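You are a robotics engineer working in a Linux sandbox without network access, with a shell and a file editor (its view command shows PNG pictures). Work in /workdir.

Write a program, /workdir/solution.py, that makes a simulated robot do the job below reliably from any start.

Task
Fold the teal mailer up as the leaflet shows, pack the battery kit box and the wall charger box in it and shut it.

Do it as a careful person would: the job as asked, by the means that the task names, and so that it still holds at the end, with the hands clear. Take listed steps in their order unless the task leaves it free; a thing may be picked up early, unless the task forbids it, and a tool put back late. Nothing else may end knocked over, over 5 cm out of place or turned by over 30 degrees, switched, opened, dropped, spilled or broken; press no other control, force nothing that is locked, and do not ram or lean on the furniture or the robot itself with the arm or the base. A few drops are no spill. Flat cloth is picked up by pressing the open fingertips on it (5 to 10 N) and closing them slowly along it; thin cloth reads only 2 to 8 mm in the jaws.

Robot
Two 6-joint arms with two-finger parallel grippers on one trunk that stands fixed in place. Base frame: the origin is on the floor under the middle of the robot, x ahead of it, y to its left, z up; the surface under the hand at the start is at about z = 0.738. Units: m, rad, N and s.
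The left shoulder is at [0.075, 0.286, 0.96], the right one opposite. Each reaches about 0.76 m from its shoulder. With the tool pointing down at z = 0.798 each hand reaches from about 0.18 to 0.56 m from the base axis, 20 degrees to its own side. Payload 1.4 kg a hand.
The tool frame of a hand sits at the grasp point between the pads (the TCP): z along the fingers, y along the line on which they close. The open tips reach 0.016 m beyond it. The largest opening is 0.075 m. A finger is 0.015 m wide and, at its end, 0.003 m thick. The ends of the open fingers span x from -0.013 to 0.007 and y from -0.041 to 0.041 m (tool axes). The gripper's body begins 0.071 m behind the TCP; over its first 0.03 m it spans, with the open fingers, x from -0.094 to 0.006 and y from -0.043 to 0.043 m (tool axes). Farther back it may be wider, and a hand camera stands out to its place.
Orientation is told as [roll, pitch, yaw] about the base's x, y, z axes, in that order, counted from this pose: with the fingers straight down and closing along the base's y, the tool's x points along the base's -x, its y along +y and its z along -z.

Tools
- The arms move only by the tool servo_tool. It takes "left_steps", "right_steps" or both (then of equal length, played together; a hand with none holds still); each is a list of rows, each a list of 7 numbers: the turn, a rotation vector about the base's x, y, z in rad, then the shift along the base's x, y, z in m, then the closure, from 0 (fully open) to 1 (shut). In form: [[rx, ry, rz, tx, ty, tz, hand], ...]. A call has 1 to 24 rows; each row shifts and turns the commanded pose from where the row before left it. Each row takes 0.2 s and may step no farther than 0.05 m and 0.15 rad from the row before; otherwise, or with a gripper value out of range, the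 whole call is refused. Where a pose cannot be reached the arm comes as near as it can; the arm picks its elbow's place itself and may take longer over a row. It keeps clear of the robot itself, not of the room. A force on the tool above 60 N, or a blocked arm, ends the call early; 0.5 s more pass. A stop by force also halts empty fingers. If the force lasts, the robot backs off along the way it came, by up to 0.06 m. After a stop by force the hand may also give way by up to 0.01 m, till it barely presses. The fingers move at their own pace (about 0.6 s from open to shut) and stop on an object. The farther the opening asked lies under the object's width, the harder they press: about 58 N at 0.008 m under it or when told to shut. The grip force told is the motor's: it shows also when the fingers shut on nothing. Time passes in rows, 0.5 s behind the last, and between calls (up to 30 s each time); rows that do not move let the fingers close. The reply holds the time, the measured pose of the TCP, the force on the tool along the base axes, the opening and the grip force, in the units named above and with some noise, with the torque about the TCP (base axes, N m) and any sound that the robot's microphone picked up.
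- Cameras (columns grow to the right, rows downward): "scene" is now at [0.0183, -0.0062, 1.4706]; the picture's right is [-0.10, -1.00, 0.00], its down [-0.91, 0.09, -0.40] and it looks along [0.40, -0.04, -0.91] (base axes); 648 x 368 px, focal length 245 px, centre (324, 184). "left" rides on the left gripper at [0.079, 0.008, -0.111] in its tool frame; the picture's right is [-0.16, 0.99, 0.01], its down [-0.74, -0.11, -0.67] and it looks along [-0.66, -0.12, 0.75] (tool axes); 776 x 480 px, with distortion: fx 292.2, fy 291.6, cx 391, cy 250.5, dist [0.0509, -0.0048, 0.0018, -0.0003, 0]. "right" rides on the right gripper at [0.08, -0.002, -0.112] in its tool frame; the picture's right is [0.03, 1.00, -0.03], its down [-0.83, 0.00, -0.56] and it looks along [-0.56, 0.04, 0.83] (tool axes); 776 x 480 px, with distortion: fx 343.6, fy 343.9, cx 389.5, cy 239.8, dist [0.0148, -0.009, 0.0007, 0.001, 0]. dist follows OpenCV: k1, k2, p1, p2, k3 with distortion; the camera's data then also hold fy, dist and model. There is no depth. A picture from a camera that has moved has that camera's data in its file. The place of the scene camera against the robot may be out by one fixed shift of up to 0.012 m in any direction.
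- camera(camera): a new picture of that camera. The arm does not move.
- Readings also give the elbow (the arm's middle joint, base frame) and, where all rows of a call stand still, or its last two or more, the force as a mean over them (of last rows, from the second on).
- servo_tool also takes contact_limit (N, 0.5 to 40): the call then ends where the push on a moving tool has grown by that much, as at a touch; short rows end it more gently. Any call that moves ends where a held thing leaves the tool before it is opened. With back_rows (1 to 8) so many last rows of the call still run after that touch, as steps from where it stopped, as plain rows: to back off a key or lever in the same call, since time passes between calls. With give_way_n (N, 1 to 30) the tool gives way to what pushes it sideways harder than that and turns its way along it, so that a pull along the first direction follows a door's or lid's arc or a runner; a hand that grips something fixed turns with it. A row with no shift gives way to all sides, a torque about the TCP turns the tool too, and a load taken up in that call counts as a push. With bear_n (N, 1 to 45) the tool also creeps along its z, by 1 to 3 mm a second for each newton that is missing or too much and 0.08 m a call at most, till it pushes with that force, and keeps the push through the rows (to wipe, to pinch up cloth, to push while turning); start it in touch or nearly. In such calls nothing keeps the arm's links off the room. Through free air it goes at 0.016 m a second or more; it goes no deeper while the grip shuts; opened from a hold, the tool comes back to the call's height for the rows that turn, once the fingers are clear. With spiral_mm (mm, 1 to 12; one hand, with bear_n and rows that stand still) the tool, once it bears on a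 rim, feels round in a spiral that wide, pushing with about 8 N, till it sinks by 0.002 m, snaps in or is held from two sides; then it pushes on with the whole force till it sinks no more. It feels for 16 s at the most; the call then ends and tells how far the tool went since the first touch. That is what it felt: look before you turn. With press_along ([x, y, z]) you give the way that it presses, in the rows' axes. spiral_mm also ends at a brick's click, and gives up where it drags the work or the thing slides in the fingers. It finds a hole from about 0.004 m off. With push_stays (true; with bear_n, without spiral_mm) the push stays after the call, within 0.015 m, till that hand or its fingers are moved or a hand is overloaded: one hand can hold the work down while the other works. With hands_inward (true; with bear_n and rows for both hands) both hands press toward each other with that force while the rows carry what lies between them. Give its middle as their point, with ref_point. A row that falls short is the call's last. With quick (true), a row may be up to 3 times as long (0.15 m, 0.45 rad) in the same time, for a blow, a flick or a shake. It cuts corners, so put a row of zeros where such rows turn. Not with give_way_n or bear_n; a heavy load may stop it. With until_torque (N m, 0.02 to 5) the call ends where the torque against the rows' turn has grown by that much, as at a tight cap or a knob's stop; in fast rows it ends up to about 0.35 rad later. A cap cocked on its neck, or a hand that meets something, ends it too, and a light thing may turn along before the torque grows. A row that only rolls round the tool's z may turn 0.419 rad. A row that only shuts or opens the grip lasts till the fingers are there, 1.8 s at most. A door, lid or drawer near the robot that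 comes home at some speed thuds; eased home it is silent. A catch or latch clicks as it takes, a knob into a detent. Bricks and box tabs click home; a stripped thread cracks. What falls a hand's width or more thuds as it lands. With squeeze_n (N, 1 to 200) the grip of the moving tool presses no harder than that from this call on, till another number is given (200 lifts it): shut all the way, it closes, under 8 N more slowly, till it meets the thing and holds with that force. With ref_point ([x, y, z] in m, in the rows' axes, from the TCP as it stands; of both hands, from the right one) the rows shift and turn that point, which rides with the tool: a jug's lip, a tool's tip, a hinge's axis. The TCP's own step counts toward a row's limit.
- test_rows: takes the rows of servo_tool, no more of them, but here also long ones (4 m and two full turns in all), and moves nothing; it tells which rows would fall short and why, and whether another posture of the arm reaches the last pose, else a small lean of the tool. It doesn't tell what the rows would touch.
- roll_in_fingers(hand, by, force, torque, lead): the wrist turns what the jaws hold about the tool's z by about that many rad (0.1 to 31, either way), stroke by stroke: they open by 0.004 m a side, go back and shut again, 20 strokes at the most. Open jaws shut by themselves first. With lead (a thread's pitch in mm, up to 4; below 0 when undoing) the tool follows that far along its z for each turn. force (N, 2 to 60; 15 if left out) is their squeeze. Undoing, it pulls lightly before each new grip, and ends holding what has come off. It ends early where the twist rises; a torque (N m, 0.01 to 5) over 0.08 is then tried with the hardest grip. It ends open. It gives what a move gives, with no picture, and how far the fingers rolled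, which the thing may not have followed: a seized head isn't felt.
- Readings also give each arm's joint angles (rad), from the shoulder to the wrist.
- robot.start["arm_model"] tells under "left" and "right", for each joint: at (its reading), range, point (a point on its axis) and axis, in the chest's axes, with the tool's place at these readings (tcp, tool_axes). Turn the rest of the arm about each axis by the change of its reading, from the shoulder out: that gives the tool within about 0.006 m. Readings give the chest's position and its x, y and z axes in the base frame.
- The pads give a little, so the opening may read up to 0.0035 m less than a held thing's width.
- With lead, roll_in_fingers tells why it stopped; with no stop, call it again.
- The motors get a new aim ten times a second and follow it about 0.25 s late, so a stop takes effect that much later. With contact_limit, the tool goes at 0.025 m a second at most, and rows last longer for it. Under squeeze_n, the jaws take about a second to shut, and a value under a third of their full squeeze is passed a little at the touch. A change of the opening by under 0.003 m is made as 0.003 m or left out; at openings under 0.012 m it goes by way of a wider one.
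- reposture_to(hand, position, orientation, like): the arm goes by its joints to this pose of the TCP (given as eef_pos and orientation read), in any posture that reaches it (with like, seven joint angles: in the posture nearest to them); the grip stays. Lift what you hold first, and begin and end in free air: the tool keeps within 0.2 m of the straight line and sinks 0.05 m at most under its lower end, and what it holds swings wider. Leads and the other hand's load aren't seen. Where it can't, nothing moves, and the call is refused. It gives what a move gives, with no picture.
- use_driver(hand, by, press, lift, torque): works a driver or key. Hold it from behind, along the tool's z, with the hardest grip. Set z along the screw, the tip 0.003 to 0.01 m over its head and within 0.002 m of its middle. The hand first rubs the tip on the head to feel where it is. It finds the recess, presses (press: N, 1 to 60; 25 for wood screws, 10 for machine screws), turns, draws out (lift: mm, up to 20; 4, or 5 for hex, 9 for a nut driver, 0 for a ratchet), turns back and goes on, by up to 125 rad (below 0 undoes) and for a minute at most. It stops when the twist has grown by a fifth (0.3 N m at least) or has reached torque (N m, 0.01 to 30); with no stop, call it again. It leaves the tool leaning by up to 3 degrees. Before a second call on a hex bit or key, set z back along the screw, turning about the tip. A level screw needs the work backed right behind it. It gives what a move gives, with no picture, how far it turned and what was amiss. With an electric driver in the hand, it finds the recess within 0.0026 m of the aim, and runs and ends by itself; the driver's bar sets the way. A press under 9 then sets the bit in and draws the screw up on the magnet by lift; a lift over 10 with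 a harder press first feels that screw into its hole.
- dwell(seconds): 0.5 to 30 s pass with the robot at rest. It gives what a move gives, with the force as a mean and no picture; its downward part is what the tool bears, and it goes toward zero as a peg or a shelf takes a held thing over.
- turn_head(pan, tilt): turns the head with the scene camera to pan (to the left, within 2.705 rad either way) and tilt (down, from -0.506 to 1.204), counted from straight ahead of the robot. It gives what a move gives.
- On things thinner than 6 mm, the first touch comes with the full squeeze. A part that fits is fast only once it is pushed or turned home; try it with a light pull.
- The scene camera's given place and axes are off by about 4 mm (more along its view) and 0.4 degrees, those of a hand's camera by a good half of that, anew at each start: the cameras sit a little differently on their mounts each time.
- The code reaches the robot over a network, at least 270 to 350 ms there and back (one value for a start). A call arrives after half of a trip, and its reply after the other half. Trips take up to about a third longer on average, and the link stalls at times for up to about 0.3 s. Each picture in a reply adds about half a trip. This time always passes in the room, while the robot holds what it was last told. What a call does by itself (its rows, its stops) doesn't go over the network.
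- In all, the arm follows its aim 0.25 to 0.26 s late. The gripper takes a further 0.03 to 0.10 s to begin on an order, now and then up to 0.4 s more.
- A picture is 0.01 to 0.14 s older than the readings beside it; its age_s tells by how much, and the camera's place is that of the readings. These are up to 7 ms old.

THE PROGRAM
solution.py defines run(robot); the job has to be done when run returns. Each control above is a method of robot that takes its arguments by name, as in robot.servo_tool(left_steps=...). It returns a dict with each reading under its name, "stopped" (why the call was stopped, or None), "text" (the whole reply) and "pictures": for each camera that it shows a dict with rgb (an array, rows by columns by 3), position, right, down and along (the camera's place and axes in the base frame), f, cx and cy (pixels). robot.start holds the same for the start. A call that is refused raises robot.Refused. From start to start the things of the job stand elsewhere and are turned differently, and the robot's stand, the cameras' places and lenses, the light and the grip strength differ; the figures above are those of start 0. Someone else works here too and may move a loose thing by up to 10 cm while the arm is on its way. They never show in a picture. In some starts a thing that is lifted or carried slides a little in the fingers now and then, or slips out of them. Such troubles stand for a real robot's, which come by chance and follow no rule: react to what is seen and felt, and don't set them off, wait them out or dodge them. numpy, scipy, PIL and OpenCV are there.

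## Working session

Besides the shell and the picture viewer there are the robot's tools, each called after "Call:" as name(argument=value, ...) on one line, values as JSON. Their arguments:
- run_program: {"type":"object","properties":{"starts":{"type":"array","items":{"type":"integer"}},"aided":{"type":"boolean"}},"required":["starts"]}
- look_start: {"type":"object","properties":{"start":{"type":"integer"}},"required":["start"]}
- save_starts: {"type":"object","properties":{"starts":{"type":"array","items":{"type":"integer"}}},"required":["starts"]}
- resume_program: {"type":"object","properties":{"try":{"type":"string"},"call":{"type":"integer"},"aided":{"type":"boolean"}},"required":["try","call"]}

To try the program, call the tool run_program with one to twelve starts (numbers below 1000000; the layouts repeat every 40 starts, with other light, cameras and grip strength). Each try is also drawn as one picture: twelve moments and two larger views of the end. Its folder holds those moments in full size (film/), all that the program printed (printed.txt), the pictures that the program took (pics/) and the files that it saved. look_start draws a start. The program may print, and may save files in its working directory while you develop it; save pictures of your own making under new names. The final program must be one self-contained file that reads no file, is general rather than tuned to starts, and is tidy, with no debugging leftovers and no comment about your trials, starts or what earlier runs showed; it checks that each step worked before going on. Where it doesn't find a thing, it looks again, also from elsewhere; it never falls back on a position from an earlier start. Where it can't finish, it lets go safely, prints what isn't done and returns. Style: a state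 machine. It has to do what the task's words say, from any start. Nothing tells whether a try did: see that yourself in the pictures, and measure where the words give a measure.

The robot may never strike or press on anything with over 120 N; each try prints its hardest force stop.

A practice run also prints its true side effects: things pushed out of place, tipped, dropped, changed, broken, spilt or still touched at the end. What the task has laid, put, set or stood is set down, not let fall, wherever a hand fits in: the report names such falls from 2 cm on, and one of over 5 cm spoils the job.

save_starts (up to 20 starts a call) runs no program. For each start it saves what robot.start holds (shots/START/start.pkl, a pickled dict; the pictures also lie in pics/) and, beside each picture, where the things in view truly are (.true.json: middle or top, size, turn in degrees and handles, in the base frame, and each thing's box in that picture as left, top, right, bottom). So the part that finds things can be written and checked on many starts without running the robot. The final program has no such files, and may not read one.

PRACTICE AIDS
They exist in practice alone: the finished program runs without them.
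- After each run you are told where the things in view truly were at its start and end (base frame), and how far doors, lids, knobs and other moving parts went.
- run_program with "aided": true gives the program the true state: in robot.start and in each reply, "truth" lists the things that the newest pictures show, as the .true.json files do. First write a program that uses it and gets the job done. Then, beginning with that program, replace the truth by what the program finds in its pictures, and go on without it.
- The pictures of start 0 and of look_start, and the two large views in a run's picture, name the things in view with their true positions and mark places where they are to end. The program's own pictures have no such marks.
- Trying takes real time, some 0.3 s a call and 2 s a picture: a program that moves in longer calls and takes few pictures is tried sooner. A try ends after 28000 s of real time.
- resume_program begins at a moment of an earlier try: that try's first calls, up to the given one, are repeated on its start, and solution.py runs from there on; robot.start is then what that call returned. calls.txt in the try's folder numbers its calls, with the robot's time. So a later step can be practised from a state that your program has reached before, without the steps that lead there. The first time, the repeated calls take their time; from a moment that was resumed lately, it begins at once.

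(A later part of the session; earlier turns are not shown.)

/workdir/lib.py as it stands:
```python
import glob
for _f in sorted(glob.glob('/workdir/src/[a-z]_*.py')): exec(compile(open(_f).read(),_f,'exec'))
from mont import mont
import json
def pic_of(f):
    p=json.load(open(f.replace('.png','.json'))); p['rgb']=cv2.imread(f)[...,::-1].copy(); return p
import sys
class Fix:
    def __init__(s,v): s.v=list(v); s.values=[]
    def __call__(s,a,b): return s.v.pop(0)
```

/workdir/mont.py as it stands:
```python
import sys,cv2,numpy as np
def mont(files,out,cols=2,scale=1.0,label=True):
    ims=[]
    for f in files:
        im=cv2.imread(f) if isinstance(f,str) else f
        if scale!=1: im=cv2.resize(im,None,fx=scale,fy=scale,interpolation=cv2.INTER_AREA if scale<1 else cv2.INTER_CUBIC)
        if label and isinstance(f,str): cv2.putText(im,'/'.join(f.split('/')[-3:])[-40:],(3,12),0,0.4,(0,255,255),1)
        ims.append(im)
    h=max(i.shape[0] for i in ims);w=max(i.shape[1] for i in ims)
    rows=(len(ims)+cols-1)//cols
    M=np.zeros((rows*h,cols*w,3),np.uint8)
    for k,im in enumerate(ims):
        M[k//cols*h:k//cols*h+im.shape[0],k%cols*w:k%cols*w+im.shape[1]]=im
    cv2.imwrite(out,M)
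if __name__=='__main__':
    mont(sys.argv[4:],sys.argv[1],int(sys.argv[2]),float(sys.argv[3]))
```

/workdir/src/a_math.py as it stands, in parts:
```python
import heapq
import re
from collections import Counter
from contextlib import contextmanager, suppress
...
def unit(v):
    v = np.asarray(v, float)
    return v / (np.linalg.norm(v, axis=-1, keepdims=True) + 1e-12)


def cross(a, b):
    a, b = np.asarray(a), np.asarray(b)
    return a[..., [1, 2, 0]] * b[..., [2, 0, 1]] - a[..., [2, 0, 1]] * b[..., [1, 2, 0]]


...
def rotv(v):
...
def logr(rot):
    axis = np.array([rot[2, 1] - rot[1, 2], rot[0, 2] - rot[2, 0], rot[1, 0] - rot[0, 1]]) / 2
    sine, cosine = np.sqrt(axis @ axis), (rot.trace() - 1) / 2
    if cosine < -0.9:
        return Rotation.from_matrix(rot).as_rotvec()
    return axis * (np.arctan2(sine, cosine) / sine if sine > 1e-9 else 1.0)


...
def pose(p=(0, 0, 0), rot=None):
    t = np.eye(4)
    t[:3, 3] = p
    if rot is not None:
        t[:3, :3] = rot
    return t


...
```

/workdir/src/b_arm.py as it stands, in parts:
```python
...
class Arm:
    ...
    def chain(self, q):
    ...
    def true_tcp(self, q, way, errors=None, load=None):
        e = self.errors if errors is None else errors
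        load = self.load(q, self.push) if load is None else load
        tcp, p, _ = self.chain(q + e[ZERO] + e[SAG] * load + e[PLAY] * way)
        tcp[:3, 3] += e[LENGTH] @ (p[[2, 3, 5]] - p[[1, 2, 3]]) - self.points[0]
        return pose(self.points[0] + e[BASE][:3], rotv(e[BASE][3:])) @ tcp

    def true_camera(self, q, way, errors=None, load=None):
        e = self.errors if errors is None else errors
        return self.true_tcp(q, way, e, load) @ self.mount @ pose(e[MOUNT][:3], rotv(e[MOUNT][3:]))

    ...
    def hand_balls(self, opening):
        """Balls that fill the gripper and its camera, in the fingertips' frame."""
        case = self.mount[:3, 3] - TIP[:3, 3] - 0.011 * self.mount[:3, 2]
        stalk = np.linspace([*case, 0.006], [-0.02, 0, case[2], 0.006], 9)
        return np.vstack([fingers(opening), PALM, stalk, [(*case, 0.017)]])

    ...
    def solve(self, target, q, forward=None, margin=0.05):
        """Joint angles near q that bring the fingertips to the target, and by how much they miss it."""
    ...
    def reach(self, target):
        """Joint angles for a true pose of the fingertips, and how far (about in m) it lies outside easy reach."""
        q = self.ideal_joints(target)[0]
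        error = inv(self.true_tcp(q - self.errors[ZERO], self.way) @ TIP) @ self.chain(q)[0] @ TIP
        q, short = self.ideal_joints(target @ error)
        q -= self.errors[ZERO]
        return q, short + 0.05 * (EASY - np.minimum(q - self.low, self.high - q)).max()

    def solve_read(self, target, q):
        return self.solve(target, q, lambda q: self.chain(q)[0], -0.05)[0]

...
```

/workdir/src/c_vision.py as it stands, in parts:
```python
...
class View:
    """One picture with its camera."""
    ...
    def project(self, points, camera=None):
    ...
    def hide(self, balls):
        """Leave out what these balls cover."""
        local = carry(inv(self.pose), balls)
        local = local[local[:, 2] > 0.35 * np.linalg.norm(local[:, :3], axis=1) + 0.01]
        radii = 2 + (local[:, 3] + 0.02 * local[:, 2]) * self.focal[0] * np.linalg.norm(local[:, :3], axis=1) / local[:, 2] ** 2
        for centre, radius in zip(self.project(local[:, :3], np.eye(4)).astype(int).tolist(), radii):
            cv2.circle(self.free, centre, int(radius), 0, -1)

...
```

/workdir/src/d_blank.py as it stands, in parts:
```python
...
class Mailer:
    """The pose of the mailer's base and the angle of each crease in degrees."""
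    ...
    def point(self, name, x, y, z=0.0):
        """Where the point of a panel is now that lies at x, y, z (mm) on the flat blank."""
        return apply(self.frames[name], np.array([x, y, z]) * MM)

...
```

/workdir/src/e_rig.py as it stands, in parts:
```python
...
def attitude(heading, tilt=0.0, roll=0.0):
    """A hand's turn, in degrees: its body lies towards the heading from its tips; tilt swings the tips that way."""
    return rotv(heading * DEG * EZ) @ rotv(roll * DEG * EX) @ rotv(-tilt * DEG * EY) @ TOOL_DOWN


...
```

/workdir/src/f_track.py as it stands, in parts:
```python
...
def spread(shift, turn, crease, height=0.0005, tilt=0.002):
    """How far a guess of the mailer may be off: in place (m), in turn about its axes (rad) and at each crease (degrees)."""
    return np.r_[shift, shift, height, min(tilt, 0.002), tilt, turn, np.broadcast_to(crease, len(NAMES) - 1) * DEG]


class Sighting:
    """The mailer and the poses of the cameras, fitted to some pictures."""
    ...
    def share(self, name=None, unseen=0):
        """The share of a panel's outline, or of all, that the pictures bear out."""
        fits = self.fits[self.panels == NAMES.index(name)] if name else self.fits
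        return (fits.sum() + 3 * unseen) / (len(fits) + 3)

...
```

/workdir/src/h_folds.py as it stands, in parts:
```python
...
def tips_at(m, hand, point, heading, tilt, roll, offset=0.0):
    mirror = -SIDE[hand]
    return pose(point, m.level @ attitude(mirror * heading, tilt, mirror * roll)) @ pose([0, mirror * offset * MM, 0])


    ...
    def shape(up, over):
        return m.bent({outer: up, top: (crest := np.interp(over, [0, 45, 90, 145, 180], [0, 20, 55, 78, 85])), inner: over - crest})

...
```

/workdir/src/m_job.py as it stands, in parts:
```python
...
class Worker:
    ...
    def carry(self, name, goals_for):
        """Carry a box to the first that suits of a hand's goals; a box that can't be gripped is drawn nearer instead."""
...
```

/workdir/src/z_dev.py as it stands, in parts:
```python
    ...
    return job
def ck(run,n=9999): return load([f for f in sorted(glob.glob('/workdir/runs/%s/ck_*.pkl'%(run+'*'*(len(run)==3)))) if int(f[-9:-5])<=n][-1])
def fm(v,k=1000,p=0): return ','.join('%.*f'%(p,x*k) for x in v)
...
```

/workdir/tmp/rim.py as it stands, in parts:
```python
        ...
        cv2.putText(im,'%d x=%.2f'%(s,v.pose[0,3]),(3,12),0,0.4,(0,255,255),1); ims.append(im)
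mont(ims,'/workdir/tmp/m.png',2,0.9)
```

Call:
resume_program(try="144_start34", call=157, aided=true)

```text
start 34: the program ran to its end; ended at 338 s after 4 calls; force stops 0; side effects: post box back is still touched; picture: runs/158_start34/film.png
truly, at the start (base frame, m): teal mailer middle [0.373, 0.251, 0.736], turned -83.0 degrees; battery kit box middle [0.383, -0.093, 0.743], turned -13.0 degrees; teal mailer inside top [0.377, 0.252, 0.737], turned -83.0 degrees; wall charger box middle [0.579, -0.03, 0.746], turned 41.0 degrees; teal mailer front wall middle [0.273, 0.24, 0.736], turned to 0.0 degrees (shut 90.0, open 0.0); teal mailer right front ear middle [0.289, 0.106, 0.736], turned to -0.0 degrees (shut 90.0, open 0.0); teal mailer right outer wall middle [0.389, 0.109, 0.736], turned to 0.0 degrees (shut 90.0, open 0.0); teal mailer back wall middle [0.473, 0.263, 0.736], turned to -0.0 degrees (shut 90.0, open 0.0); teal mailer left front ear middle [0.258, 0.374, 0.736], turned to -0.0 degrees (shut 90.0, open 0.0); lens ring middle [0.479, -0.393, 0.75], turned -85.0 degrees; teal mailer left outer wall middle [0.356, 0.394, 0.736], turned to 0.0 degrees (shut 90.0, open 0.0); lens ring middle [0.475, -0.344, 0.75], turned -85.0 degrees; teal mailer right wall top middle [0.394, 0.072, 0.736], turned to 0.0 degrees (shut 90.0, open 0.0); camera module middle [0.47, -0.284, 0.752], turned -85.0 degrees; teal mailer right back ear middle [0.488, 0.129, 0.736], turned to 0.0 degrees (shut 90.0, open 0.0); teal mailer left wall top middle [0.352, 0.431, 0.736], turned to 0.0 degrees (shut 90.0, open 0.0)
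truly, at the end (base frame, m): teal mailer middle [0.372, 0.111, 0.736], turned -87.0 degrees; battery kit box middle [0.374, -0.286, 0.743], turned -91.0 degrees; teal mailer inside top [0.376, 0.111, 0.737], turned -87.0 degrees; wall charger box middle [0.394, -0.404, 0.746], turned -90.0 degrees; teal mailer right back ear middle [0.479, -0.018, 0.736], turned to 0.0 degrees (shut 90.0, open 0.0); teal mailer back wall middle [0.473, 0.117, 0.736], turned to -0.0 degrees (shut 90.0, open 0.0); teal mailer right lid wing middle [0.58, -0.001, 0.736], turned to 0.1 degrees (shut 90.0, open 0.0); teal mailer lid middle [0.572, 0.122, 0.736], turned to 0.0 degrees (shut 90.0, open 0.0); teal mailer right outer wall middle [0.38, -0.032, 0.736], turned to 0.0 degrees (shut 90.0, open 0.0); teal mailer right wall top middle [0.382, -0.07, 0.736], turned to 0.0 degrees (shut 90.0, open 0.0); teal mailer right inner wall middle [0.384, -0.107, 0.736], turned to 0.0 degrees (shut 90.0, open 0.0); teal mailer tuck flap middle [0.668, 0.128, 0.736], turned to 0.0 degrees (shut 90.0, open 0.0); teal mailer left back ear middle [0.464, 0.251, 0.736], turned to 0.0 degrees (shut 90.0, open 0.0); teal mailer right front ear middle [0.28, -0.029, 0.736], turned to 0.0 degrees (shut 90.0, open 0.0); teal mailer front wall middle [0.272, 0.105, 0.736], turned to 0.0 degrees (shut 90.0, open 0.0); teal mailer left lid wing middle [0.566, 0.245, 0.736], turned to 0.0 degrees (shut 90.0, open 0.0)
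truly, parts that move: teal mailer front wall turns from 90 (shut) to 0 (open) degrees: 0 at the start, 0 to 0 on the way, 0 at the end; teal mailer right front ear turns from 90 (shut) to 0 (open) degrees: -0 at the start, -0 to -0 on the way, 0 at the end; teal mailer right outer wall turns from 90 (shut) to 0 (open) degrees: 0 at the start, 0 to 0 on the way, 0 at the end; teal mailer back wall turns from 90 (shut) to 0 (open) degrees: -0 at the start, -0 to -0 on the way, -0 at the end; teal mailer left front ear turns from 90 (shut) to 0 (open) degrees: -0 at the start, -0 to -0 on the way, 0 at the end; teal mailer left outer wall turns from 90 (shut) to 0 (open) degrees: 0 at the start, 0 to 0 on the way, -0 at the end; teal mailer right wall top turns from 90 (shut) to 0 (open) degrees: 0 at the start, 0 to 0 on the way, 0 at the end; teal mailer right back ear turns from 90 (shut) to 0 (open) degrees: 0 at the start, 0 to 0 on the way, 0 at the end
left [  0.4 -10.8  20.2] tool F [-0.   0.   1.1] M [ 0.   -0.04 -0.  ] M about palm [ 0.   -0.04 -0.  ]
right [ -5.7  -1.5 108.4] tool F [  1.8   0.7 -32.1] M [ 0.19  0.   -0.05] M about palm [ 0.14 -0.06 -0.05]
{}
```

```bash
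cd /workdir && ls runs/158_start34/pics | tail -4; cat > tmp/c3.py <<'E'
from lib import *
np.set_printoptions(precision=2)
job=ck('144_start34',154)
m=job.mailer; arm=job.arms['right']
f=sorted(glob.glob('runs/158_start34/pics/*_right.png'))[-1]
v=View('right',pic_of(f))
q0=arm.reach(pose([.48,.04,.75],attitude(104,0)))[0]
arm.q=arm.solve_read(v.pose@inv(arm.mount),q0); arm.push=np.array([0,0,-28.]); arm.way=np.zeros(6)
v.pose=arm.true_camera(arm.q,arm.way); v.cov=np.diag(np.repeat([.006,.02],3)**2)
balls=arm.balls(arm.q,0); v.hide(balls[:2*len(FINGER)+25])
s=Sighting([v],m,spread(1e-5,1e-5,.01,1e-5,1e-5))
print(s.share(),s.counts,'model->seen',gap(v.pose,s.cameras[0])[0]*1000,gap(v.pose,s.cameras[0])[1]/DEG)
B=inv(m.place)
print('tip model',(B@arm.tip)[:3,3]*1000)
e=arm.errors
print('tip from seen cam, fitted mount',(B@s.cameras[0]@inv(arm.mount@pose(e[MOUNT][:3],rotv(e[MOUNT][3:])))@TIP)[:3,3]*1000)
print('tip from seen cam, given mount',(B@s.cameras[0]@inv(arm.mount)@TIP)[:3,3]*1000, e[MOUNT]*1000)
im=v.rgb[...,::-1].copy()
for M,c in ((arm.mount,(0,255,0)),(arm.mount@pose(e[MOUNT][:3],rotv(e[MOUNT][3:])),(0,0,255))):
    for x in (.007,-.007):
        uv=v.project(np.array([[x,0,.016]]),M)[0]; cv2.circle(im,tuple(uv.astype(int)),2,c,-1)
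cv2.imwrite('tmp/m.png',im)
E
python3 - < tmp/c3.py
```

```text
195_left.json
195_left.png
196_right.json
196_right.png
0.8918329333817517 [np.float64(96.31795680522919)] model->seen [ 1.67 -0.3  -1.95] [ 0.25  0.48 -0.13]
tip model [104.91 -73.82   7.79]
tip from seen cam, fitted mount [105.88 -73.67   6.36]
tip from seen cam, given mount [104.7  -71.49   3.18] [ 1.19 -1.49  3.7  -7.15  0.13  0.42]
```

View /workdir/tmp/m.png

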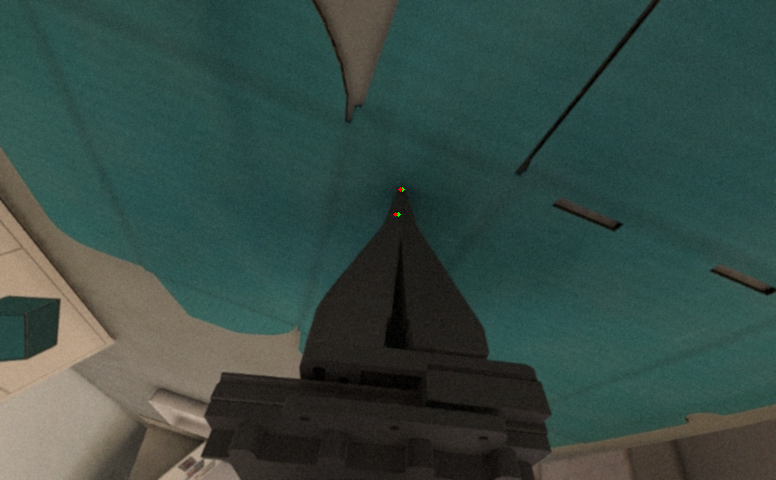

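```bash
cd /workdir && cat > tmp/c4.py <<'E'
from lib import *
import pickle
np.set_printoptions(precision=2)
arms={}
for d in sorted(glob.glob('runs/1[2-4]*_start*')):
    fs=sorted(glob.glob(d+'/ck_*.pkl'))
    if len(fs)<8 or int(fs[0][-9:-5])>90: continue
    try: job=load(fs[-1])
    except Exception as e: continue
    for h,a in job.arms.items():
        if len(a.sightings)>=8: arms[d.split('start')[1]+h[0]]=a
print(len(arms),{k:len(a.sightings) for k,a in arms.items() if len(a.sightings)>8})
def lin(a):
    def cam(q,way,load,e,dq=0,tw=None):
        T=a.true_camera(q+dq,way,e,load)
        if tw is not None:
            j,k,amt=tw; _,p,ax=a.chain(q)
            nxt=ax[j+1] if j<5 else a.chain(q)[0][:3,0]
            u=unit(cross(ax[j],nxt)) if np.linalg.norm(cross(ax[j],nxt))>.1 else unit(p[j+1]-p[j]-ax[j]*((p[j+1]-p[j])@ax[j])); w=cross(ax[j],u)
            d=[u,w,ax[j]][k%3]
            T=(pose(p[j],rotv(d*amt))@pose(-p[j]) if k<3 else pose(d*amt))@T
        return T
    def res(f):
        out=[]
        for q,way,load,seen,wh in a.sightings:
            d=inv(seen)@f(q,way,load); out.append(wh@np.r_[d[:3,3],logr(d[:3,:3])])
        return np.concatenate(out)
    e=a.errors; r0=res(lambda q,w,l:cam(q,w,l,e))
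    J=np.array([(res(lambda q,w,l:cam(q,w,l,e+1e-3*s))-r0)/1e-3 for s in np.diag(ERROR_SPREAD)]).T
    r=r0-J@((e-ERROR_MEAN)/ERROR_SPREAD); X={}
    I=np.eye(6)
    def col(g): return (res(g)-r0)/1e-4
    for j in range(6):
        D=col(lambda q,w,l:cam(q,w,l,e,1e-4*I[j]))
        Q=np.repeat([s[0][j] for s in a.sightings],6); L=np.repeat([s[2][j] for s in a.sightings],6)
        X['gain%d'%j]=(D*Q)[:,None]
        for n in (1,2,3,4,6,10): X['sin%d_%d'%(n,j)]=np.c_[D*np.sin(n*Q),D*np.cos(n*Q)]
        X['sgn%d'%j]=(D*np.tanh(L/.05))[:,None]; X['sag%d'%j]=(D*L/max(np.abs(L).max(),.1))[:,None]
        X['tilt%d'%j]=np.array([col(lambda q,w,l:cam(q,w,l,e,0,(j,k,1e-4))) for k in (0,1)]).T
        X['off%d'%j]=np.array([col(lambda q,w,l:cam(q,w,l,e,0,(j,k,1e-4)))*.3 for k in (3,4,5)]).T
    return r,J,X
D={k:lin(a) for k,a in arms.items()}
pickle.dump(D,open('tmp/lin.pkl','wb'))
def nll(r,J):
    C=J@J.T+np.eye(len(r))*.3; return .5*r@np.linalg.solve(C,r)+.5*np.linalg.slogdet(C)[1]
base={k:nll(r,J) for k,(r,J,X) in D.items()}
out=[]
for n in next(iter(D.values()))[2]:
    best=min((sum(nll(r,np.c_[J,X[n]*s])-base[k] for k,(r,J,X) in D.items()),s) for s in (.002,.005,.01,.02,.05))
    r,J,X=D['34r']; out.append((best[0],n,best[1],nll(r,np.c_[J,X[n]*best[1]])-base['34r']))
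for o in sorted(out)[:16]: print('%.0f %s %.3f  34r %.0f'%o)
E
python3 - < tmp/c4.py
```

```text
48 {'46l': 16, '46r': 16, '60l': 16, '60r': 16, '79l': 16, '79r': 16, '14l': 16, '14r': 16, '17l': 16, '17r': 16, '24l': 16, '24r': 16, '31l': 16, '31r': 16, '34l': 16, '34r': 16, '38l': 16, '38r': 16, '54l': 16, '54r': 16, '57l': 16, '57r': 16}
-100 off0 0.010  34r -5
-96 off3 0.005  34r -8
-82 off2 0.005  34r -5
-74 off1 0.005  34r -5
-59 sin2_0 0.002  34r 1
-53 sin1_0 0.002  34r 1
-52 gain0 0.002  34r 1
-49 sin3_0 0.002  34r 2
-42 sin4_0 0.002  34r 2
-38 sin6_0 0.002  34r 2
-19 sag5 0.005  34r -0
-19 sgn5 0.002  34r -0
-18 tilt3 0.010  34r -2
-18 sin2_2 0.002  34r -6
-17 tilt2 0.002  34r -1
-16 sin1_2 0.005  34r -8
```

```bash
cd /workdir && cat > tmp/c5.py <<'E'
import numpy as np,pickle
D=pickle.load(open('tmp/lin.pkl','rb'))
for k,(r,J,X) in D.items():
    for j in range(6):
        for i in range(3): X['off%d_%d'%(j,i)]=X['off%d'%j][:,i:i+1]
        del X['off%d'%j]
def nll(r,J,v=.2):
    C=J@J.T+np.eye(len(r))*v; return .5*r@np.linalg.solve(C,r)+.5*np.linalg.slogdet(C)[1]
def rms(r,J,v=1): return np.sqrt(((v*np.linalg.solve(J@J.T+np.eye(len(r))*v,r))**2).mean())
print({k:round(rms(r,J),2) for k,(r,J,X) in D.items() if rms(r,J)>.5})
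for it in range(7):
    base={k:nll(r,J) for k,(r,J,X) in D.items()}
    out=[]
    for n in next(iter(D.values()))[2]:
        best=min((sum(nll(r,np.c_[J,X[n]*s])-base[k] for k,(r,J,X) in D.items()),s) for s in (.002,.005,.01,.02,.04))
        out.append((round(best[0]),n,best[1]))
    out.sort(); n,s=out[0][1:]
    D={k:(r,np.c_[J,X[n]*s],X) for k,(r,J,X) in D.items()}
    print(out[:4],[round(float(rms(*D[k][:2])),2) for k in ('34r','17r','57r','17l','57l')])
E
python3 - < tmp/c5.py
```

```text
{'59r': np.float64(1.09), '60r': np.float64(0.61), '66r': np.float64(0.54), '14l': np.float64(0.51), '17r': np.float64(1.2), '34r': np.float64(0.97), '38r': np.float64(0.52), '54l': np.float64(0.55), '57r': np.float64(1.26)}
[(-161, 'off0_1', 0.01), (-161, 'off1_2', 0.01), (-161, 'off2_2', 0.01), (-161, 'off3_2', 0.01)] [0.96, 0.94, 1.19, 0.41, 0.39]
[(-59, 'gain0', 0.002), (-59, 'sin1_0', 0.002), (-55, 'sin2_0', 0.002), (-53, 'off3_0', 0.01)] [0.96, 0.81, 1.19, 0.41, 0.39]
[(-37, 'off3_0', 0.01), (-22, 'tilt1', 0.002), (-16, 'sin2_2', 0.002), (-13, 'sgn5', 0.002)] [0.93, 0.73, 1.17, 0.41, 0.38]
[(-22, 'tilt1', 0.002), (-16, 'sgn5', 0.002), (-14, 'sag5', 0.005), (-12, 'tilt4', 0.002)] [0.93, 0.73, 1.14, 0.41, 0.38]
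[(-19, 'sgn5', 0.002), (-18, 'sag5', 0.005), (-13, 'tilt4', 0.005), (-6, 'sin1_2', 0.002)] [0.92, 0.69, 1.13, 0.4, 0.38]
[(-5, 'off4_0', 0.002), (-5, 'sin1_2', 0.002), (-5, 'sin2_2', 0.002), (-4, 'sin2_1', 0.002)] [0.92, 0.69, 1.13, 0.4, 0.38]
[(-5, 'sin1_2', 0.002), (-4, 'sin2_2', 0.002), (-3, 'sin2_1', 0.002), (-2, 'off4_0', 0.002)] [0.91, 0.69, 1.13, 0.4, 0.38]
```

```bash
cd /workdir && cat > tmp/c6.py <<'E'
import numpy as np,pickle
np.set_printoptions(precision=1,suppress=True,linewidth=200)
D=pickle.load(open('tmp/lin.pkl','rb'))
def res(r,J,v=1): return np.sqrt(((v*np.linalg.solve(J@J.T+np.eye(len(r))*v,r))**2).reshape(-1,6).mean(1))
def nll(r,J,v=.2):
    C=J@J.T+np.eye(len(r))*v; return .5*r@np.linalg.solve(C,r)+.5*np.linalg.slogdet(C)[1]
for k in ('34r','17r','57r','59r','60r'):
    r,J,X=D[k]; J=np.c_[J,X['off2'][:,2]*.01]
    print(k,res(r,J))
    if len(r)>48: print('   ',res(r[:48],J[:48]),res(r[48:],J[48:]))
    b=nll(r,J); print('    ',sorted((round(min(nll(r,np.c_[J,X[n]*s]) for s in (.005,.02,.1))-b),n) for n in X)[:6])
E
python3 - < tmp/c6.py
```

```text
34r [1.4 0.7 1.3 1.  0.7 0.3 0.9 0.4 1.3 1.  1.  1.8 0.8 0.4 0.6 0.5]
    [1.1 0.8 1.1 1.2 0.7 0.4 0.8 0.4] [0.9 0.6 1.2 1.9 0.9 0.3 0.7 0.5]
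     [(-25, 'sin10_1'), (-18, 'off3'), (-18, 'off4'), (-17, 'tilt4'), (-14, 'off5'), (-10, 'gain2')]
17r [1.  0.5 0.4 1.7 0.8 0.7 0.4 0.5 0.9 0.3 0.3 2.2 0.6 0.9 1.  0.4]
    [0.9 0.6 0.3 2.1 0.7 0.9 0.6 0.5] [1.  0.3 0.5 2.4 0.6 1.  1.  0.4]
     [(-106, 'sin6_0'), (-90, 'sin4_0'), (-82, 'sin3_0'), (-77, 'sin2_0'), (-74, 'sin1_0'), (-73, 'gain0')]
57r [0.6 0.5 0.4 3.8 0.6 0.4 0.3 0.4 0.7 0.3 0.3 2.3 0.6 0.3 0.8 0.4]
    [1.2 0.5 0.3 2.3 0.7 0.8 0.7 0.4] [0.4 0.2 0.4 0.5 0.4 0.3 0.5 0.2]
     [(-23, 'sin10_0'), (-19, 'sin10_4'), (-19, 'tilt1'), (-15, 'off3'), (-9, 'off0'), (-6, 'tilt4')]
59r [0.6 0.7 1.5 1.6 0.5 0.6 1.5 1. ]
     [(-41, 'sin3_2'), (-41, 'sin4_2'), (-40, 'sin2_2'), (-39, 'sin1_2'), (-37, 'sin6_2'), (-15, 'off3')]
60r [0.4 1.9 0.3 0.5 0.5 0.3 0.2 0.2 0.3 0.5 0.4 0.2 0.5 0.5 0.3 0.3]
    [0.5 1.6 0.4 0.5 0.4 0.3 0.3 0.5] [0.3 0.3 0.4 0.2 0.5 0.3 0.3 0.1]
     [(-4, 'gain3'), (-4, 'sin1_3'), (-4, 'sin2_3'), (-3, 'sin3_3'), (-3, 'sin4_3'), (-2, 'sin6_1')]
```

Call:
resume_program(try="144_start34", call=38)

```text
start 34: the program ran to its end; ended at 86 s after 4 calls; force stops 0; side effects: none; picture: runs/159_start34/film.png
truly, at the start (base frame, m): teal mailer middle [0.373, 0.251, 0.736], turned -83.0 degrees; battery kit box middle [0.383, -0.093, 0.743], turned -13.0 degrees; teal mailer inside top [0.377, 0.252, 0.737], turned -83.0 degrees; wall charger box middle [0.579, -0.03, 0.746], turned 41.0 degrees; teal mailer front wall middle [0.273, 0.24, 0.736], turned to 0.0 degrees (shut 90.0, open 0.0); teal mailer right front ear middle [0.289, 0.106, 0.736], turned to -0.0 degrees (shut 90.0, open 0.0); teal mailer right outer wall middle [0.389, 0.109, 0.736], turned to 0.0 degrees (shut 90.0, open 0.0); teal mailer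 back wall middle [0.473, 0.263, 0.736], turned to -0.0 degrees (shut 90.0, open 0.0); teal mailer left front ear middle [0.258, 0.374, 0.736], turned to -0.0 degrees (shut 90.0, open 0.0); lens ring middle [0.479, -0.393, 0.75], turned -85.0 degrees; teal mailer left outer wall middle [0.356, 0.394, 0.736], turned to 0.0 degrees (shut 90.0, open 0.0); lens ring middle [0.475, -0.344, 0.75], turned -85.0 degrees; teal mailer right wall top middle [0.394, 0.072, 0.736], turned to 0.0 degrees (shut 90.0, open 0.0); camera module middle [0.47, -0.284, 0.752], turned -85.0 degrees; teal mailer right back ear middle [0.488, 0.129, 0.736], turned to 0.0 degrees (shut 90.0, open 0.0); teal mailer left wall top middle [0.352, 0.431, 0.736], turned to 0.0 degrees (shut 90.0, open 0.0)
truly, at the end (base frame, m): teal mailer middle [0.373, 0.251, 0.736], turned -83.0 degrees; battery kit box middle [0.383, -0.093, 0.743], turned -13.0 degrees; teal mailer inside top [0.377, 0.252, 0.737], turned -83.0 degrees; wall charger box middle [0.579, -0.03, 0.746], turned 41.0 degrees; camera module middle [0.466, -0.235, 0.752], turned -85.0 degrees; earpiece middle [0.519, -0.231, 0.752], turned -85.0 degrees; teal mailer left inner wall middle [0.348, 0.468, 0.736], turned to 0.0 degrees (shut 90.0, open 0.0); parts carrier middle [0.539, -0.315, 0.743], turned -85.0 degrees; teal mailer left wall top middle [0.352, 0.431, 0.736], turned to 0.0 degrees (shut 90.0, open 0.0); logic board middle [0.59, -0.214, 0.752], turned -85.0 degrees; teal mailer left front ear middle [0.258, 0.374, 0.736], turned to -0.0 degrees (shut 90.0, open 0.0); charging port board middle [0.594, -0.264, 0.752], turned -85.0 degrees; teal mailer left outer wall middle [0.356, 0.394, 0.736], turned to 0.0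 degrees (shut 90.0, open 0.0); loudspeaker middle [0.533, -0.392, 0.752], turned -85.0 degrees; teal mailer right inner wall middle [0.398, 0.035, 0.736], turned to 0.0 degrees (shut 90.0, open 0.0); yellow cloth middle [0.302, 0.699, 0.753], its own corners [[0.382, 0.727, 0.741], [0.343, 0.657, 0.737], [0.222, 0.663, 0.735], [0.243, 0.803, 0.737]], 29% lying open
truly, parts that move: teal mailer front wall turns from 90 (shut) to 0 (open) degrees: 0 at the start, 0 to 0 on the way, 0 at the end; teal mailer right front ear turns from 90 (shut) to 0 (open) degrees: -0 at the start, -0 to -0 on the way, -0 at the end; teal mailer right outer wall turns from 90 (shut) to 0 (open) degrees: 0 at the start, 0 to 0 on the way, 0 at the end; teal mailer back wall turns from 90 (shut) to 0 (open) degrees: -0 at the start, -0 to -0 on the way, -0 at the end; teal mailer left front ear turns from 90 (shut) to 0 (open) degrees: -0 at the start, -0 to -0 on the way, -0 at the end; teal mailer left outer wall turns from 90 (shut) to 0 (open) degrees: 0 at the start, 0 to 0 on the way, 0 at the end; teal mailer right wall top turns from 90 (shut) to 0 (open) degrees: 0 at the start, 0 to 0 on the way, 0 at the end; teal mailer right back ear turns from 90 (shut) to 0 (open) degrees: 0 at the start, 0 to 0 on the way, 0 at the end
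left [  0.4 -10.3  20.2] tool F [-2.9  0.5 -1.2] M [-0.01 -0.03  0.01] M about palm [-0.05 -0.24  0.01]
right [ 2.4 -4.  81.9] tool F [-2.4 -3.2 -0.5] M [-0.05  0.06  0.01] M about palm [ 0.17 -0.12  0.03]
{}
```

```bash
cd /workdir && cat > tmp/c7.py <<'E'
from lib import *
np.set_printoptions(precision=2)
job=ck('144_start34',69)
m=job.mailer; arm=job.arms['right']
q,way,load,cam,wh=arm.sightings[3]
for f in ['runs/144_start34/pics/038_right.png']+sorted(glob.glob('runs/159_start34/pics/*_right.png'))[-2:]:
    p=pic_of(f); v=View('right',p); read=v.pose; v.pose=cam; v.cov=np.diag(np.repeat([.01,.03],3)**2); v.hide(carry(cam@inv(arm.mount)@TIP,arm.hand_balls(0)[:-10]))
    s=Sighting([v],m,spread(1e-5,1e-5,.01,1e-5,1e-5))
    print(f,read[:3,3]*1000,s.cameras[0][:3,3]*1000,gap(cam,s.cameras[0])[1]/DEG,np.sqrt(np.diag(s.cov[-6:,-6:]))*1000)
print(arm.true_camera(q,way,None,load)[:3,3]*1000)
E
python3 - < tmp/c7.py
```

```text
runs/144_start34/pics/038_right.png [382.5  21.1 956.5] [392.3   34.44 947.41] [0.03 0.   0.03] [1.53 1.35 1.47 2.97 4.55 2.08]
runs/159_start34/pics/051_right.png [ 379.6 -305.1 1000.6] [392.09  34.54 947.68] [0. 0. 0.] [10. 10. 10. 30. 30. 30.]
runs/159_start34/pics/055_right.png [ 379.6 -305.1 1000.6] [391.3   34.45 946.4 ] [-0.15  0.3   0.07] [ 9.95  8.07  9.99 19.22 29.75 29.81]
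[388.83  33.67 950.02]
```

```bash
cd /workdir && sed -n '1,42p' runs/144_start34/calls.txt | cut -c1-40 | paste - - - ; ls runs/144_start34/pics | head -60 | grep png | tr '\n' ' '; sed -n '/def swing/,/def open_to/p' src/e_rig.py | head -30
```

```text
1 2.9 s servo_tool	2 4.5 s turn_head	3 5.0 s camera
4 7.6 s servo_tool	5 10.8 s servo_tool	6 11.2 s camera
7 14.0 s servo_tool	8 14.3 s camera	9 17.5 s servo_tool
10 17.8 s camera	11 22.2 s servo_tool	12 22.6 s camera
13 27.0 s servo_tool	14 27.4 s camera	15 30.8 s servo_tool
16 31.1 s camera	17 34.8 s servo_tool	18 35.1 s camera
19 39.9 s servo_tool	20 40.2 s camera	21 45.0 s servo_tool
22 46.8 s servo_tool	23 51.8 s servo_tool	24 52.1 s camera
25 55.2 s servo_tool	26 55.5 s camera	27 58.7 s servo_tool
28 59.1 s camera	29 63.7 s servo_tool	30 64.1 s camera
31 68.5 s servo_tool	32 68.9 s camera	33 72.4 s servo_tool
34 72.8 s camera	35 76.5 s servo_tool	36 76.9 s camera
37 81.7 s servo_tool	38 82.0 s camera	39 86.8 s servo_tool
40 98.7 s servo_tool	41 102.8 s servo_tool	42 103.1 s camera
000_left.png 000_right.png 000_scene.png 003_scene.png 007_left.png 009_left.png 012_left.png 014_left.png 017_left.png 020_left.png 022_left.png 025_left.png 031_right.png 033_right.png 036_right.png 038_right.png 041_right.png 044_right.png 046_right.png 049_right.png 055_right.png 074_scene.png 087_scene.png 088_right.png 091_right.png 110_scene.png 122_scene.png 123_right.png 127_scene.png 142_left.png     def swing(self, routes):
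        """Go by the joints through these lists of joint angles, all hands in the same time."""
        ways, lengths = {}, {}
        for hand, route in routes.items():
            arm = self.arms[hand]
            knots = [arm.goal_q, *route]
            ways[hand] = np.vstack([knots[0]] + [np.linspace(a, b, 9)[1:] for a, b in zip(knots, knots[1:])])
            poses = [arm.chain(q)[0] for q in ways[hand]]
            lengths[hand] = np.cumsum([0] + [max(np.linalg.norm(shift) / 0.04, np.linalg.norm(turn) / 0.13, 1e-6)
                                             for shift, turn in map(gap, poses, poses[1:])])
        sizes = np.r_[0.3, np.ones(int(max(length[-1] for length in lengths.values()))), 0.5, 0.2, 0.06]
        rows = {}
        for hand, length in lengths.items():
            arm, rows[hand] = self.arms[hand], []
            for u in np.cumsum(sizes) / sizes.sum() * length[-1]:
                arm.trim *= 0.7
                rows[hand].append(arm.row_to(np.array([np.interp(u, length, joint) for joint in ways[hand].T])))
        self.play(rows)
        for hand in routes:
            self.arms[hand].learn_lag()
```

Call:
resume_program(try="144_start34", call=30)

```text
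start 34: the program ran to its end; ended at 68 s after 4 calls; force stops 0; side effects: none; picture: runs/160_start34/film.png
truly, at the start (base frame, m): teal mailer middle [0.373, 0.251, 0.736], turned -83.0 degrees; battery kit box middle [0.383, -0.093, 0.743], turned -13.0 degrees; teal mailer inside top [0.377, 0.252, 0.737], turned -83.0 degrees; wall charger box middle [0.579, -0.03, 0.746], turned 41.0 degrees; teal mailer front wall middle [0.273, 0.24, 0.736], turned to 0.0 degrees (shut 90.0, open 0.0); teal mailer right front ear middle [0.289, 0.106, 0.736], turned to -0.0 degrees (shut 90.0, open 0.0); teal mailer right outer wall middle [0.389, 0.109, 0.736], turned to 0.0 degrees (shut 90.0, open 0.0); teal mailer back wall middle [0.473, 0.263, 0.736], turned to -0.0 degrees (shut 90.0, open 0.0); teal mailer left front ear middle [0.258, 0.374, 0.736], turned to -0.0 degrees (shut 90.0, open 0.0); lens ring middle [0.479, -0.393, 0.75], turned -85.0 degrees; teal mailer left outer wall middle [0.356, 0.394, 0.736], turned to 0.0 degrees (shut 90.0, open 0.0); lens ring middle [0.475, -0.344, 0.75], turned -85.0 degrees; teal mailer right wall top middle [0.394, 0.072, 0.736], turned to 0.0 degrees (shut 90.0, open 0.0); camera module middle [0.47, -0.284, 0.752], turned -85.0 degrees; teal mailer right back ear middle [0.488, 0.129, 0.736], turned to 0.0 degrees (shut 90.0, open 0.0); teal mailer left wall top middle [0.352, 0.431, 0.736], turned to 0.0 degrees (shut 90.0, open 0.0)
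truly, at the end (base frame, m): teal mailer middle [0.373, 0.251, 0.736], turned -83.0 degrees; battery kit box middle [0.383, -0.093, 0.743], turned -13.0 degrees; teal mailer inside top [0.377, 0.252, 0.737], turned -83.0 degrees; wall charger box middle [0.579, -0.03, 0.746], turned 41.0 degrees; teal mailer right back ear middle [0.488, 0.129, 0.736], turned to 0.0 degrees (shut 90.0, open 0.0); teal mailer right wall top middle [0.394, 0.072, 0.736], turned to 0.0 degrees (shut 90.0, open 0.0); teal mailer right inner wall middle [0.398, 0.035, 0.736], turned to 0.0 degrees (shut 90.0, open 0.0); teal mailer right outer wall middle [0.389, 0.109, 0.736], turned to 0.0 degrees (shut 90.0, open 0.0); teal mailer right lid wing middle [0.587, 0.153, 0.736], turned to 0.0 degrees (shut 90.0, open 0.0); teal mailer back wall middle [0.473, 0.263, 0.736], turned to -0.0 degrees (shut 90.0, open 0.0); teal mailer right front ear middle [0.289, 0.106, 0.736], turned to -0.0 degrees (shut 90.0, open 0.0); teal mailer left inner wall middle [0.348, 0.468, 0.736], turned to 0.0 degrees (shut 90.0, open 0.0); teal mailer lid middle [0.572, 0.275, 0.736], turned to -0.0 degrees (shut 90.0, open 0.0); teal mailer left wall top middle [0.352, 0.431, 0.736], turned to 0.0 degrees (shut 90.0, open 0.0); teal mailer left front ear middle [0.258, 0.374, 0.736], turned to -0.0 degrees (shut 90.0, open 0.0); teal mailer left outer wall middle [0.356, 0.394, 0.736], turned to 0.0 degrees (shut 90.0, open 0.0)
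truly, parts that move: teal mailer front wall turns from 90 (shut) to 0 (open) degrees: 0 at the start, 0 to 0 on the way, 0 at the end; teal mailer right front ear turns from 90 (shut) to 0 (open) degrees: -0 at the start, -0 to -0 on the way, -0 at the end; teal mailer right outer wall turns from 90 (shut) to 0 (open) degrees: 0 at the start, 0 to 0 on the way, 0 at the end; teal mailer back wall turns from 90 (shut) to 0 (open) degrees: -0 at the start, -0 to -0 on the way, -0 at the end; teal mailer left front ear turns from 90 (shut) to 0 (open) degrees: -0 at the start, -0 to -0 on the way, -0 at the end; teal mailer left outer wall turns from 90 (shut) to 0 (open) degrees: 0 at the start, 0 to 0 on the way, 0 at the end; teal mailer right wall top turns from 90 (shut) to 0 (open) degrees: 0 at the start, 0 to 0 on the way, 0 at the end; teal mailer right back ear turns from 90 (shut) to 0 (open) degrees: 0 at the start, 0 to 0 on the way, 0 at the end
left [  0.4 -10.3  20.2] tool F [-2.9  0.5 -1.2] M [-0.01 -0.03  0.01] M about palm [-0.05 -0.24  0.01]
right [ 18.3 -15.3   4.7] tool F [-2.1  0.9 -0.4] M [ 0.03  0.02 -0.03] M about palm [-0.04 -0.13 -0.04]
{}
```

```bash
cd /workdir && sed -i 's/159_start34/160_start34/' tmp/c7.py && python3 - < tmp/c7.py
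```

```text
runs/144_start34/pics/038_right.png [382.5  21.1 956.5] [392.3   34.44 947.41] [0.03 0.   0.03] [1.53 1.35 1.47 2.97 4.55 2.08]
runs/160_start34/pics/040_right.png [382.5  21.2 956.6] [392.37  34.53 947.26] [0.04 0.   0.02] [1.54 1.37 1.47 3.   4.59 2.06]
runs/160_start34/pics/045_right.png [382.5  21.2 956.6] [392.32  34.58 947.27] [0.04 0.   0.01] [1.52 1.35 1.47 2.97 4.54 2.06]
[388.83  33.67 950.02]
```

```bash
cd /workdir && sed -n '/^def tips_at/,/^$/p' src/*.py && python3 - <<'E'
import re
s=open('tmp/c4.py').read()
s=s[:s.index('D={k:lin(a)')]
s=s.replace("arms[d.split('start')[1]+h[0]]=a","arms[d.split('start')[1]+h[0]]=a; a.dir=d")
s=s.replace("    return r,J,X\n","""    H=[]; m=Mailer(pose([.425,.07,.738]))
    for pat,(x,y,*turn),F in ((r'-?[0-2]?\\d,-?[1-6]\\d,-?\\d+ e[-\\d.]+,[-\\d.]+,([-\\d.]+) F[-\\d,]+ p-?0,-?0,-18 w0',(-12,35,45,26,12),18),(r'-?1?\\d,-?[12][09]\\d,-?\\d+ e[-\\d.]+,[-\\d.]+,([-\\d.]+) F[-\\d,]+ p-?0,-?0,-28 w7',(0,200,85,35,0),28),(r'1[01]\\d,-?\\d+,-?\\d+ e[-\\d.]+,[-\\d.]+,([-\\d.]+) F[-\\d,]+ p-?0,-?0,-28 w0',(106,50,90,0,5),28)):
        es=[float(v) for v in re.findall(r'\\|'+a.hand[0]+' '+pat,open(a.dir+'/moves.txt').read())]
        if not es: H.append(None); continue
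        q=a.reach(tips_at(m,a.hand,m.point('base',x,SIDE[a.hand]*y),*turn))[0]; l=a.load(q,(0,0,-F)); z=lambda e:(a.true_tcp(q,np.zeros(6),e,l)@TIP)[2,3]*1000
        g=np.array([(z(e+1e-3*s)-z(e))/1e-3 for s in np.diag(ERROR_SPREAD)])
        H.append((np.median(es)-g@((e-ERROR_MEAN)/ERROR_SPREAD),g,np.median(es)))
    return r,J,X,H
""")
open('tmp/c8.py','w').write('import re\n'+s+"pickle.dump({k:lin(a) for k,a in arms.items()},open('tmp/lin2.pkl','wb'))\n")
E
python3 - < tmp/c8.py >/dev/null; cat > tmp/c9.py <<'E'
import numpy as np,pickle
np.set_printoptions(precision=2,suppress=True,linewidth=200)
D=pickle.load(open('tmp/lin2.pkl','rb'))
def ev(scale=np.ones(33),c=4,extra=0,v=1,show=0):
    E=[];XS=[]
    for k,(r,J,X,H) in D.items():
        A=J*scale
        if extra: A=np.c_[A,X['off2'][:,2]*.01,X['gain0']*.002]
        t=np.ones(len(r))
        for it in range(6):
            x=-np.linalg.solve(A.T@(A*t[:,None])/v+np.eye(A.shape[1]),A.T@(t*r)/v)
            t=np.repeat(1/(1+((r+A@x)**2).reshape(-1,6).mean(1)/c),6)
        E.append([h[0]+h[1]@(x[:33]*scale) if h else np.nan for h in H]); XS.append(x[:33]*scale)
    E=np.array(E); mu=np.nanmedian(E,0); d=E-mu
    if show: print({k:e.round(0).tolist() for k,e in zip(D,d) if np.nanmax(np.abs(np.r_[e,0]))>4}); print(np.mean(XS,0)); print(np.std(XS,0))
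    return mu,np.sqrt(np.nanmean(d**2,0)),d[list(D).index('34r')]
print(*ev(show=1))
for c in (1,.3): print('c',c,*ev(c=c))
print('extra',*ev(extra=1)); print('extra c.3',*ev(extra=1,c=.3))
for v in (.3,3): print('v',v,*ev(v=v,extra=1))
for n,sl in dict(SAG=slice(12,18),sag12=slice(13,15),LEN=slice(18,21),PLAY=slice(21,27),MT=slice(27,30),MR=slice(30,33),BASE=slice(6,12)).items():
    for f in (.01,.5,2):
        s=np.ones(33); s[sl]=f; print(n,f,*ev(s,extra=1,c=1))
E
python3 - < tmp/c9.py
```

```text
def tips_at(m, hand, point, heading, tilt, roll, offset=0.0):
    mirror = -SIDE[hand]
    return pose(point, m.level @ attitude(mirror * heading, tilt, mirror * roll)) @ pose([0, mirror * offset * MM, 0])

{'59r': [-1.0, -5.0, nan], '34r': [10.0, 13.0, 9.0]}
[-0.01  0.06  0.19  0.1  -0.1   0.25  0.55 -0.11 -0.51  0.06 -1.03  0.06  0.   -0.11  0.05  0.11  0.23  0.04 -0.19 -0.32 -0.   -1.05 -0.14  0.46  0.7  -0.22  0.5   0.03 -0.01  0.02 -0.18  0.03  0.02]
[0.28 0.3  0.4  0.76 0.68 0.91 0.78 0.43 0.43 0.19 0.4  0.2  0.   0.18 0.28 0.42 0.16 0.04 0.27 0.35 0.1  0.3  0.3  0.17 0.2  0.24 0.21 0.67 0.5  0.74 0.55 0.48 0.31]
[-0.35 -3.35 -2.78] [2.06 2.57 2.62] [ 9.93 12.82  9.27]
c 1 [-0.46 -3.31 -2.9 ] [1.78 2.19 2.48] [7.55 9.94 7.81]
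c 0.3 [-0.52 -3.19 -2.74] [1.66 1.99 2.38] [5.5  7.31 6.26]
extra [-0.55 -3.38 -2.43] [2.13 2.6  2.64] [10.04 12.77  8.71]
extra c.3 [-0.52 -3.35 -2.79] [1.66 1.99 2.46] [5.67 7.62 6.64]
v 0.3 [-0.35 -3.62 -2.87] [2.5  3.2  2.79] [12.34 15.91  9.64]
v 3 [-0.42 -3.35 -2.25] [2.04 2.39 2.67] [ 7.96 10.36  7.64]
SAG 0.01 [-0.26 -3.15 -2.37] [1.8  2.14 2.18] [5.91 7.88 6.2 ]
SAG 0.5 [-0.43 -3.4  -2.88] [1.69 2.04 2.28] [6.23 8.41 6.72]
SAG 2 [-0.35 -3.06 -2.52] [2.16 2.73 2.97] [10.5  13.33 10.37]
sag12 0.01 [-0.33 -3.12 -2.3 ] [1.69 2.05 2.15] [5.55 7.63 5.86]
sag12 0.5 [-0.39 -3.31 -2.79] [1.69 2.07 2.31] [6.3  8.58 6.96]
sag12 2 [-0.48 -3.46 -2.64] [2.   2.47 2.78] [ 9.38 12.13  8.81]
LEN 0.01 [-0.76 -3.45 -2.95] [1.83 2.2  2.68] [ 7.75 10.04  8.88]
LEN 0.5 [-0.52 -3.33 -2.95] [1.78 2.19 2.62] [7.54 9.92 8.58]
LEN 2 [-0.4  -3.49 -2.87] [1.77 2.17 2.42] [ 7.58 10.07  6.96]
PLAY 0.01 [-1.02 -4.04 -3.01] [2.11 2.52 2.92] [ 9.76 12.25 10.38]
PLAY 0.5 [-0.82 -3.54 -2.86] [1.94 2.32 2.65] [ 8.67 10.89  9.02]
PLAY 2 [-0.55 -3.37 -2.82] [1.73 2.11 2.48] [7.18 9.51 7.16]
MT 0.01 [-0.21 -3.52 -2.91] [2.34 2.65 2.9 ] [4.7  7.58 5.58]
MT 0.5 [-0.51 -3.69 -2.84] [1.95 2.32 2.61] [6.1  8.8  6.36]
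MT 2 [-0.32 -3.44 -2.42] [1.79 2.3  2.6 ] [ 8.98 11.6   9.07]
MR 0.01 [-0.61 -3.33 -2.35] [2.14 2.47 2.69] [ 9.36 11.34  7.71]
MR 0.5 [-0.57 -3.46 -2.7 ] [1.87 2.26 2.52] [ 8.28 10.63  7.92]
MR 2 [-0.55 -3.34 -3.04] [1.75 2.15 2.54] [7.39 9.7  7.98]
BASE 0.01 [ 0.83 -3.83 -3.72] [4.07 4.27 5.84] [10.69 14.25 13.08]
BASE 0.5 [-0.03 -3.12 -2.46] [1.81 2.19 2.7 ] [ 7.78 10.3   8.19]
BASE 2 [-0.74 -3.5  -3.02] [1.8  2.18 2.48] [7.61 9.9  7.81]
```

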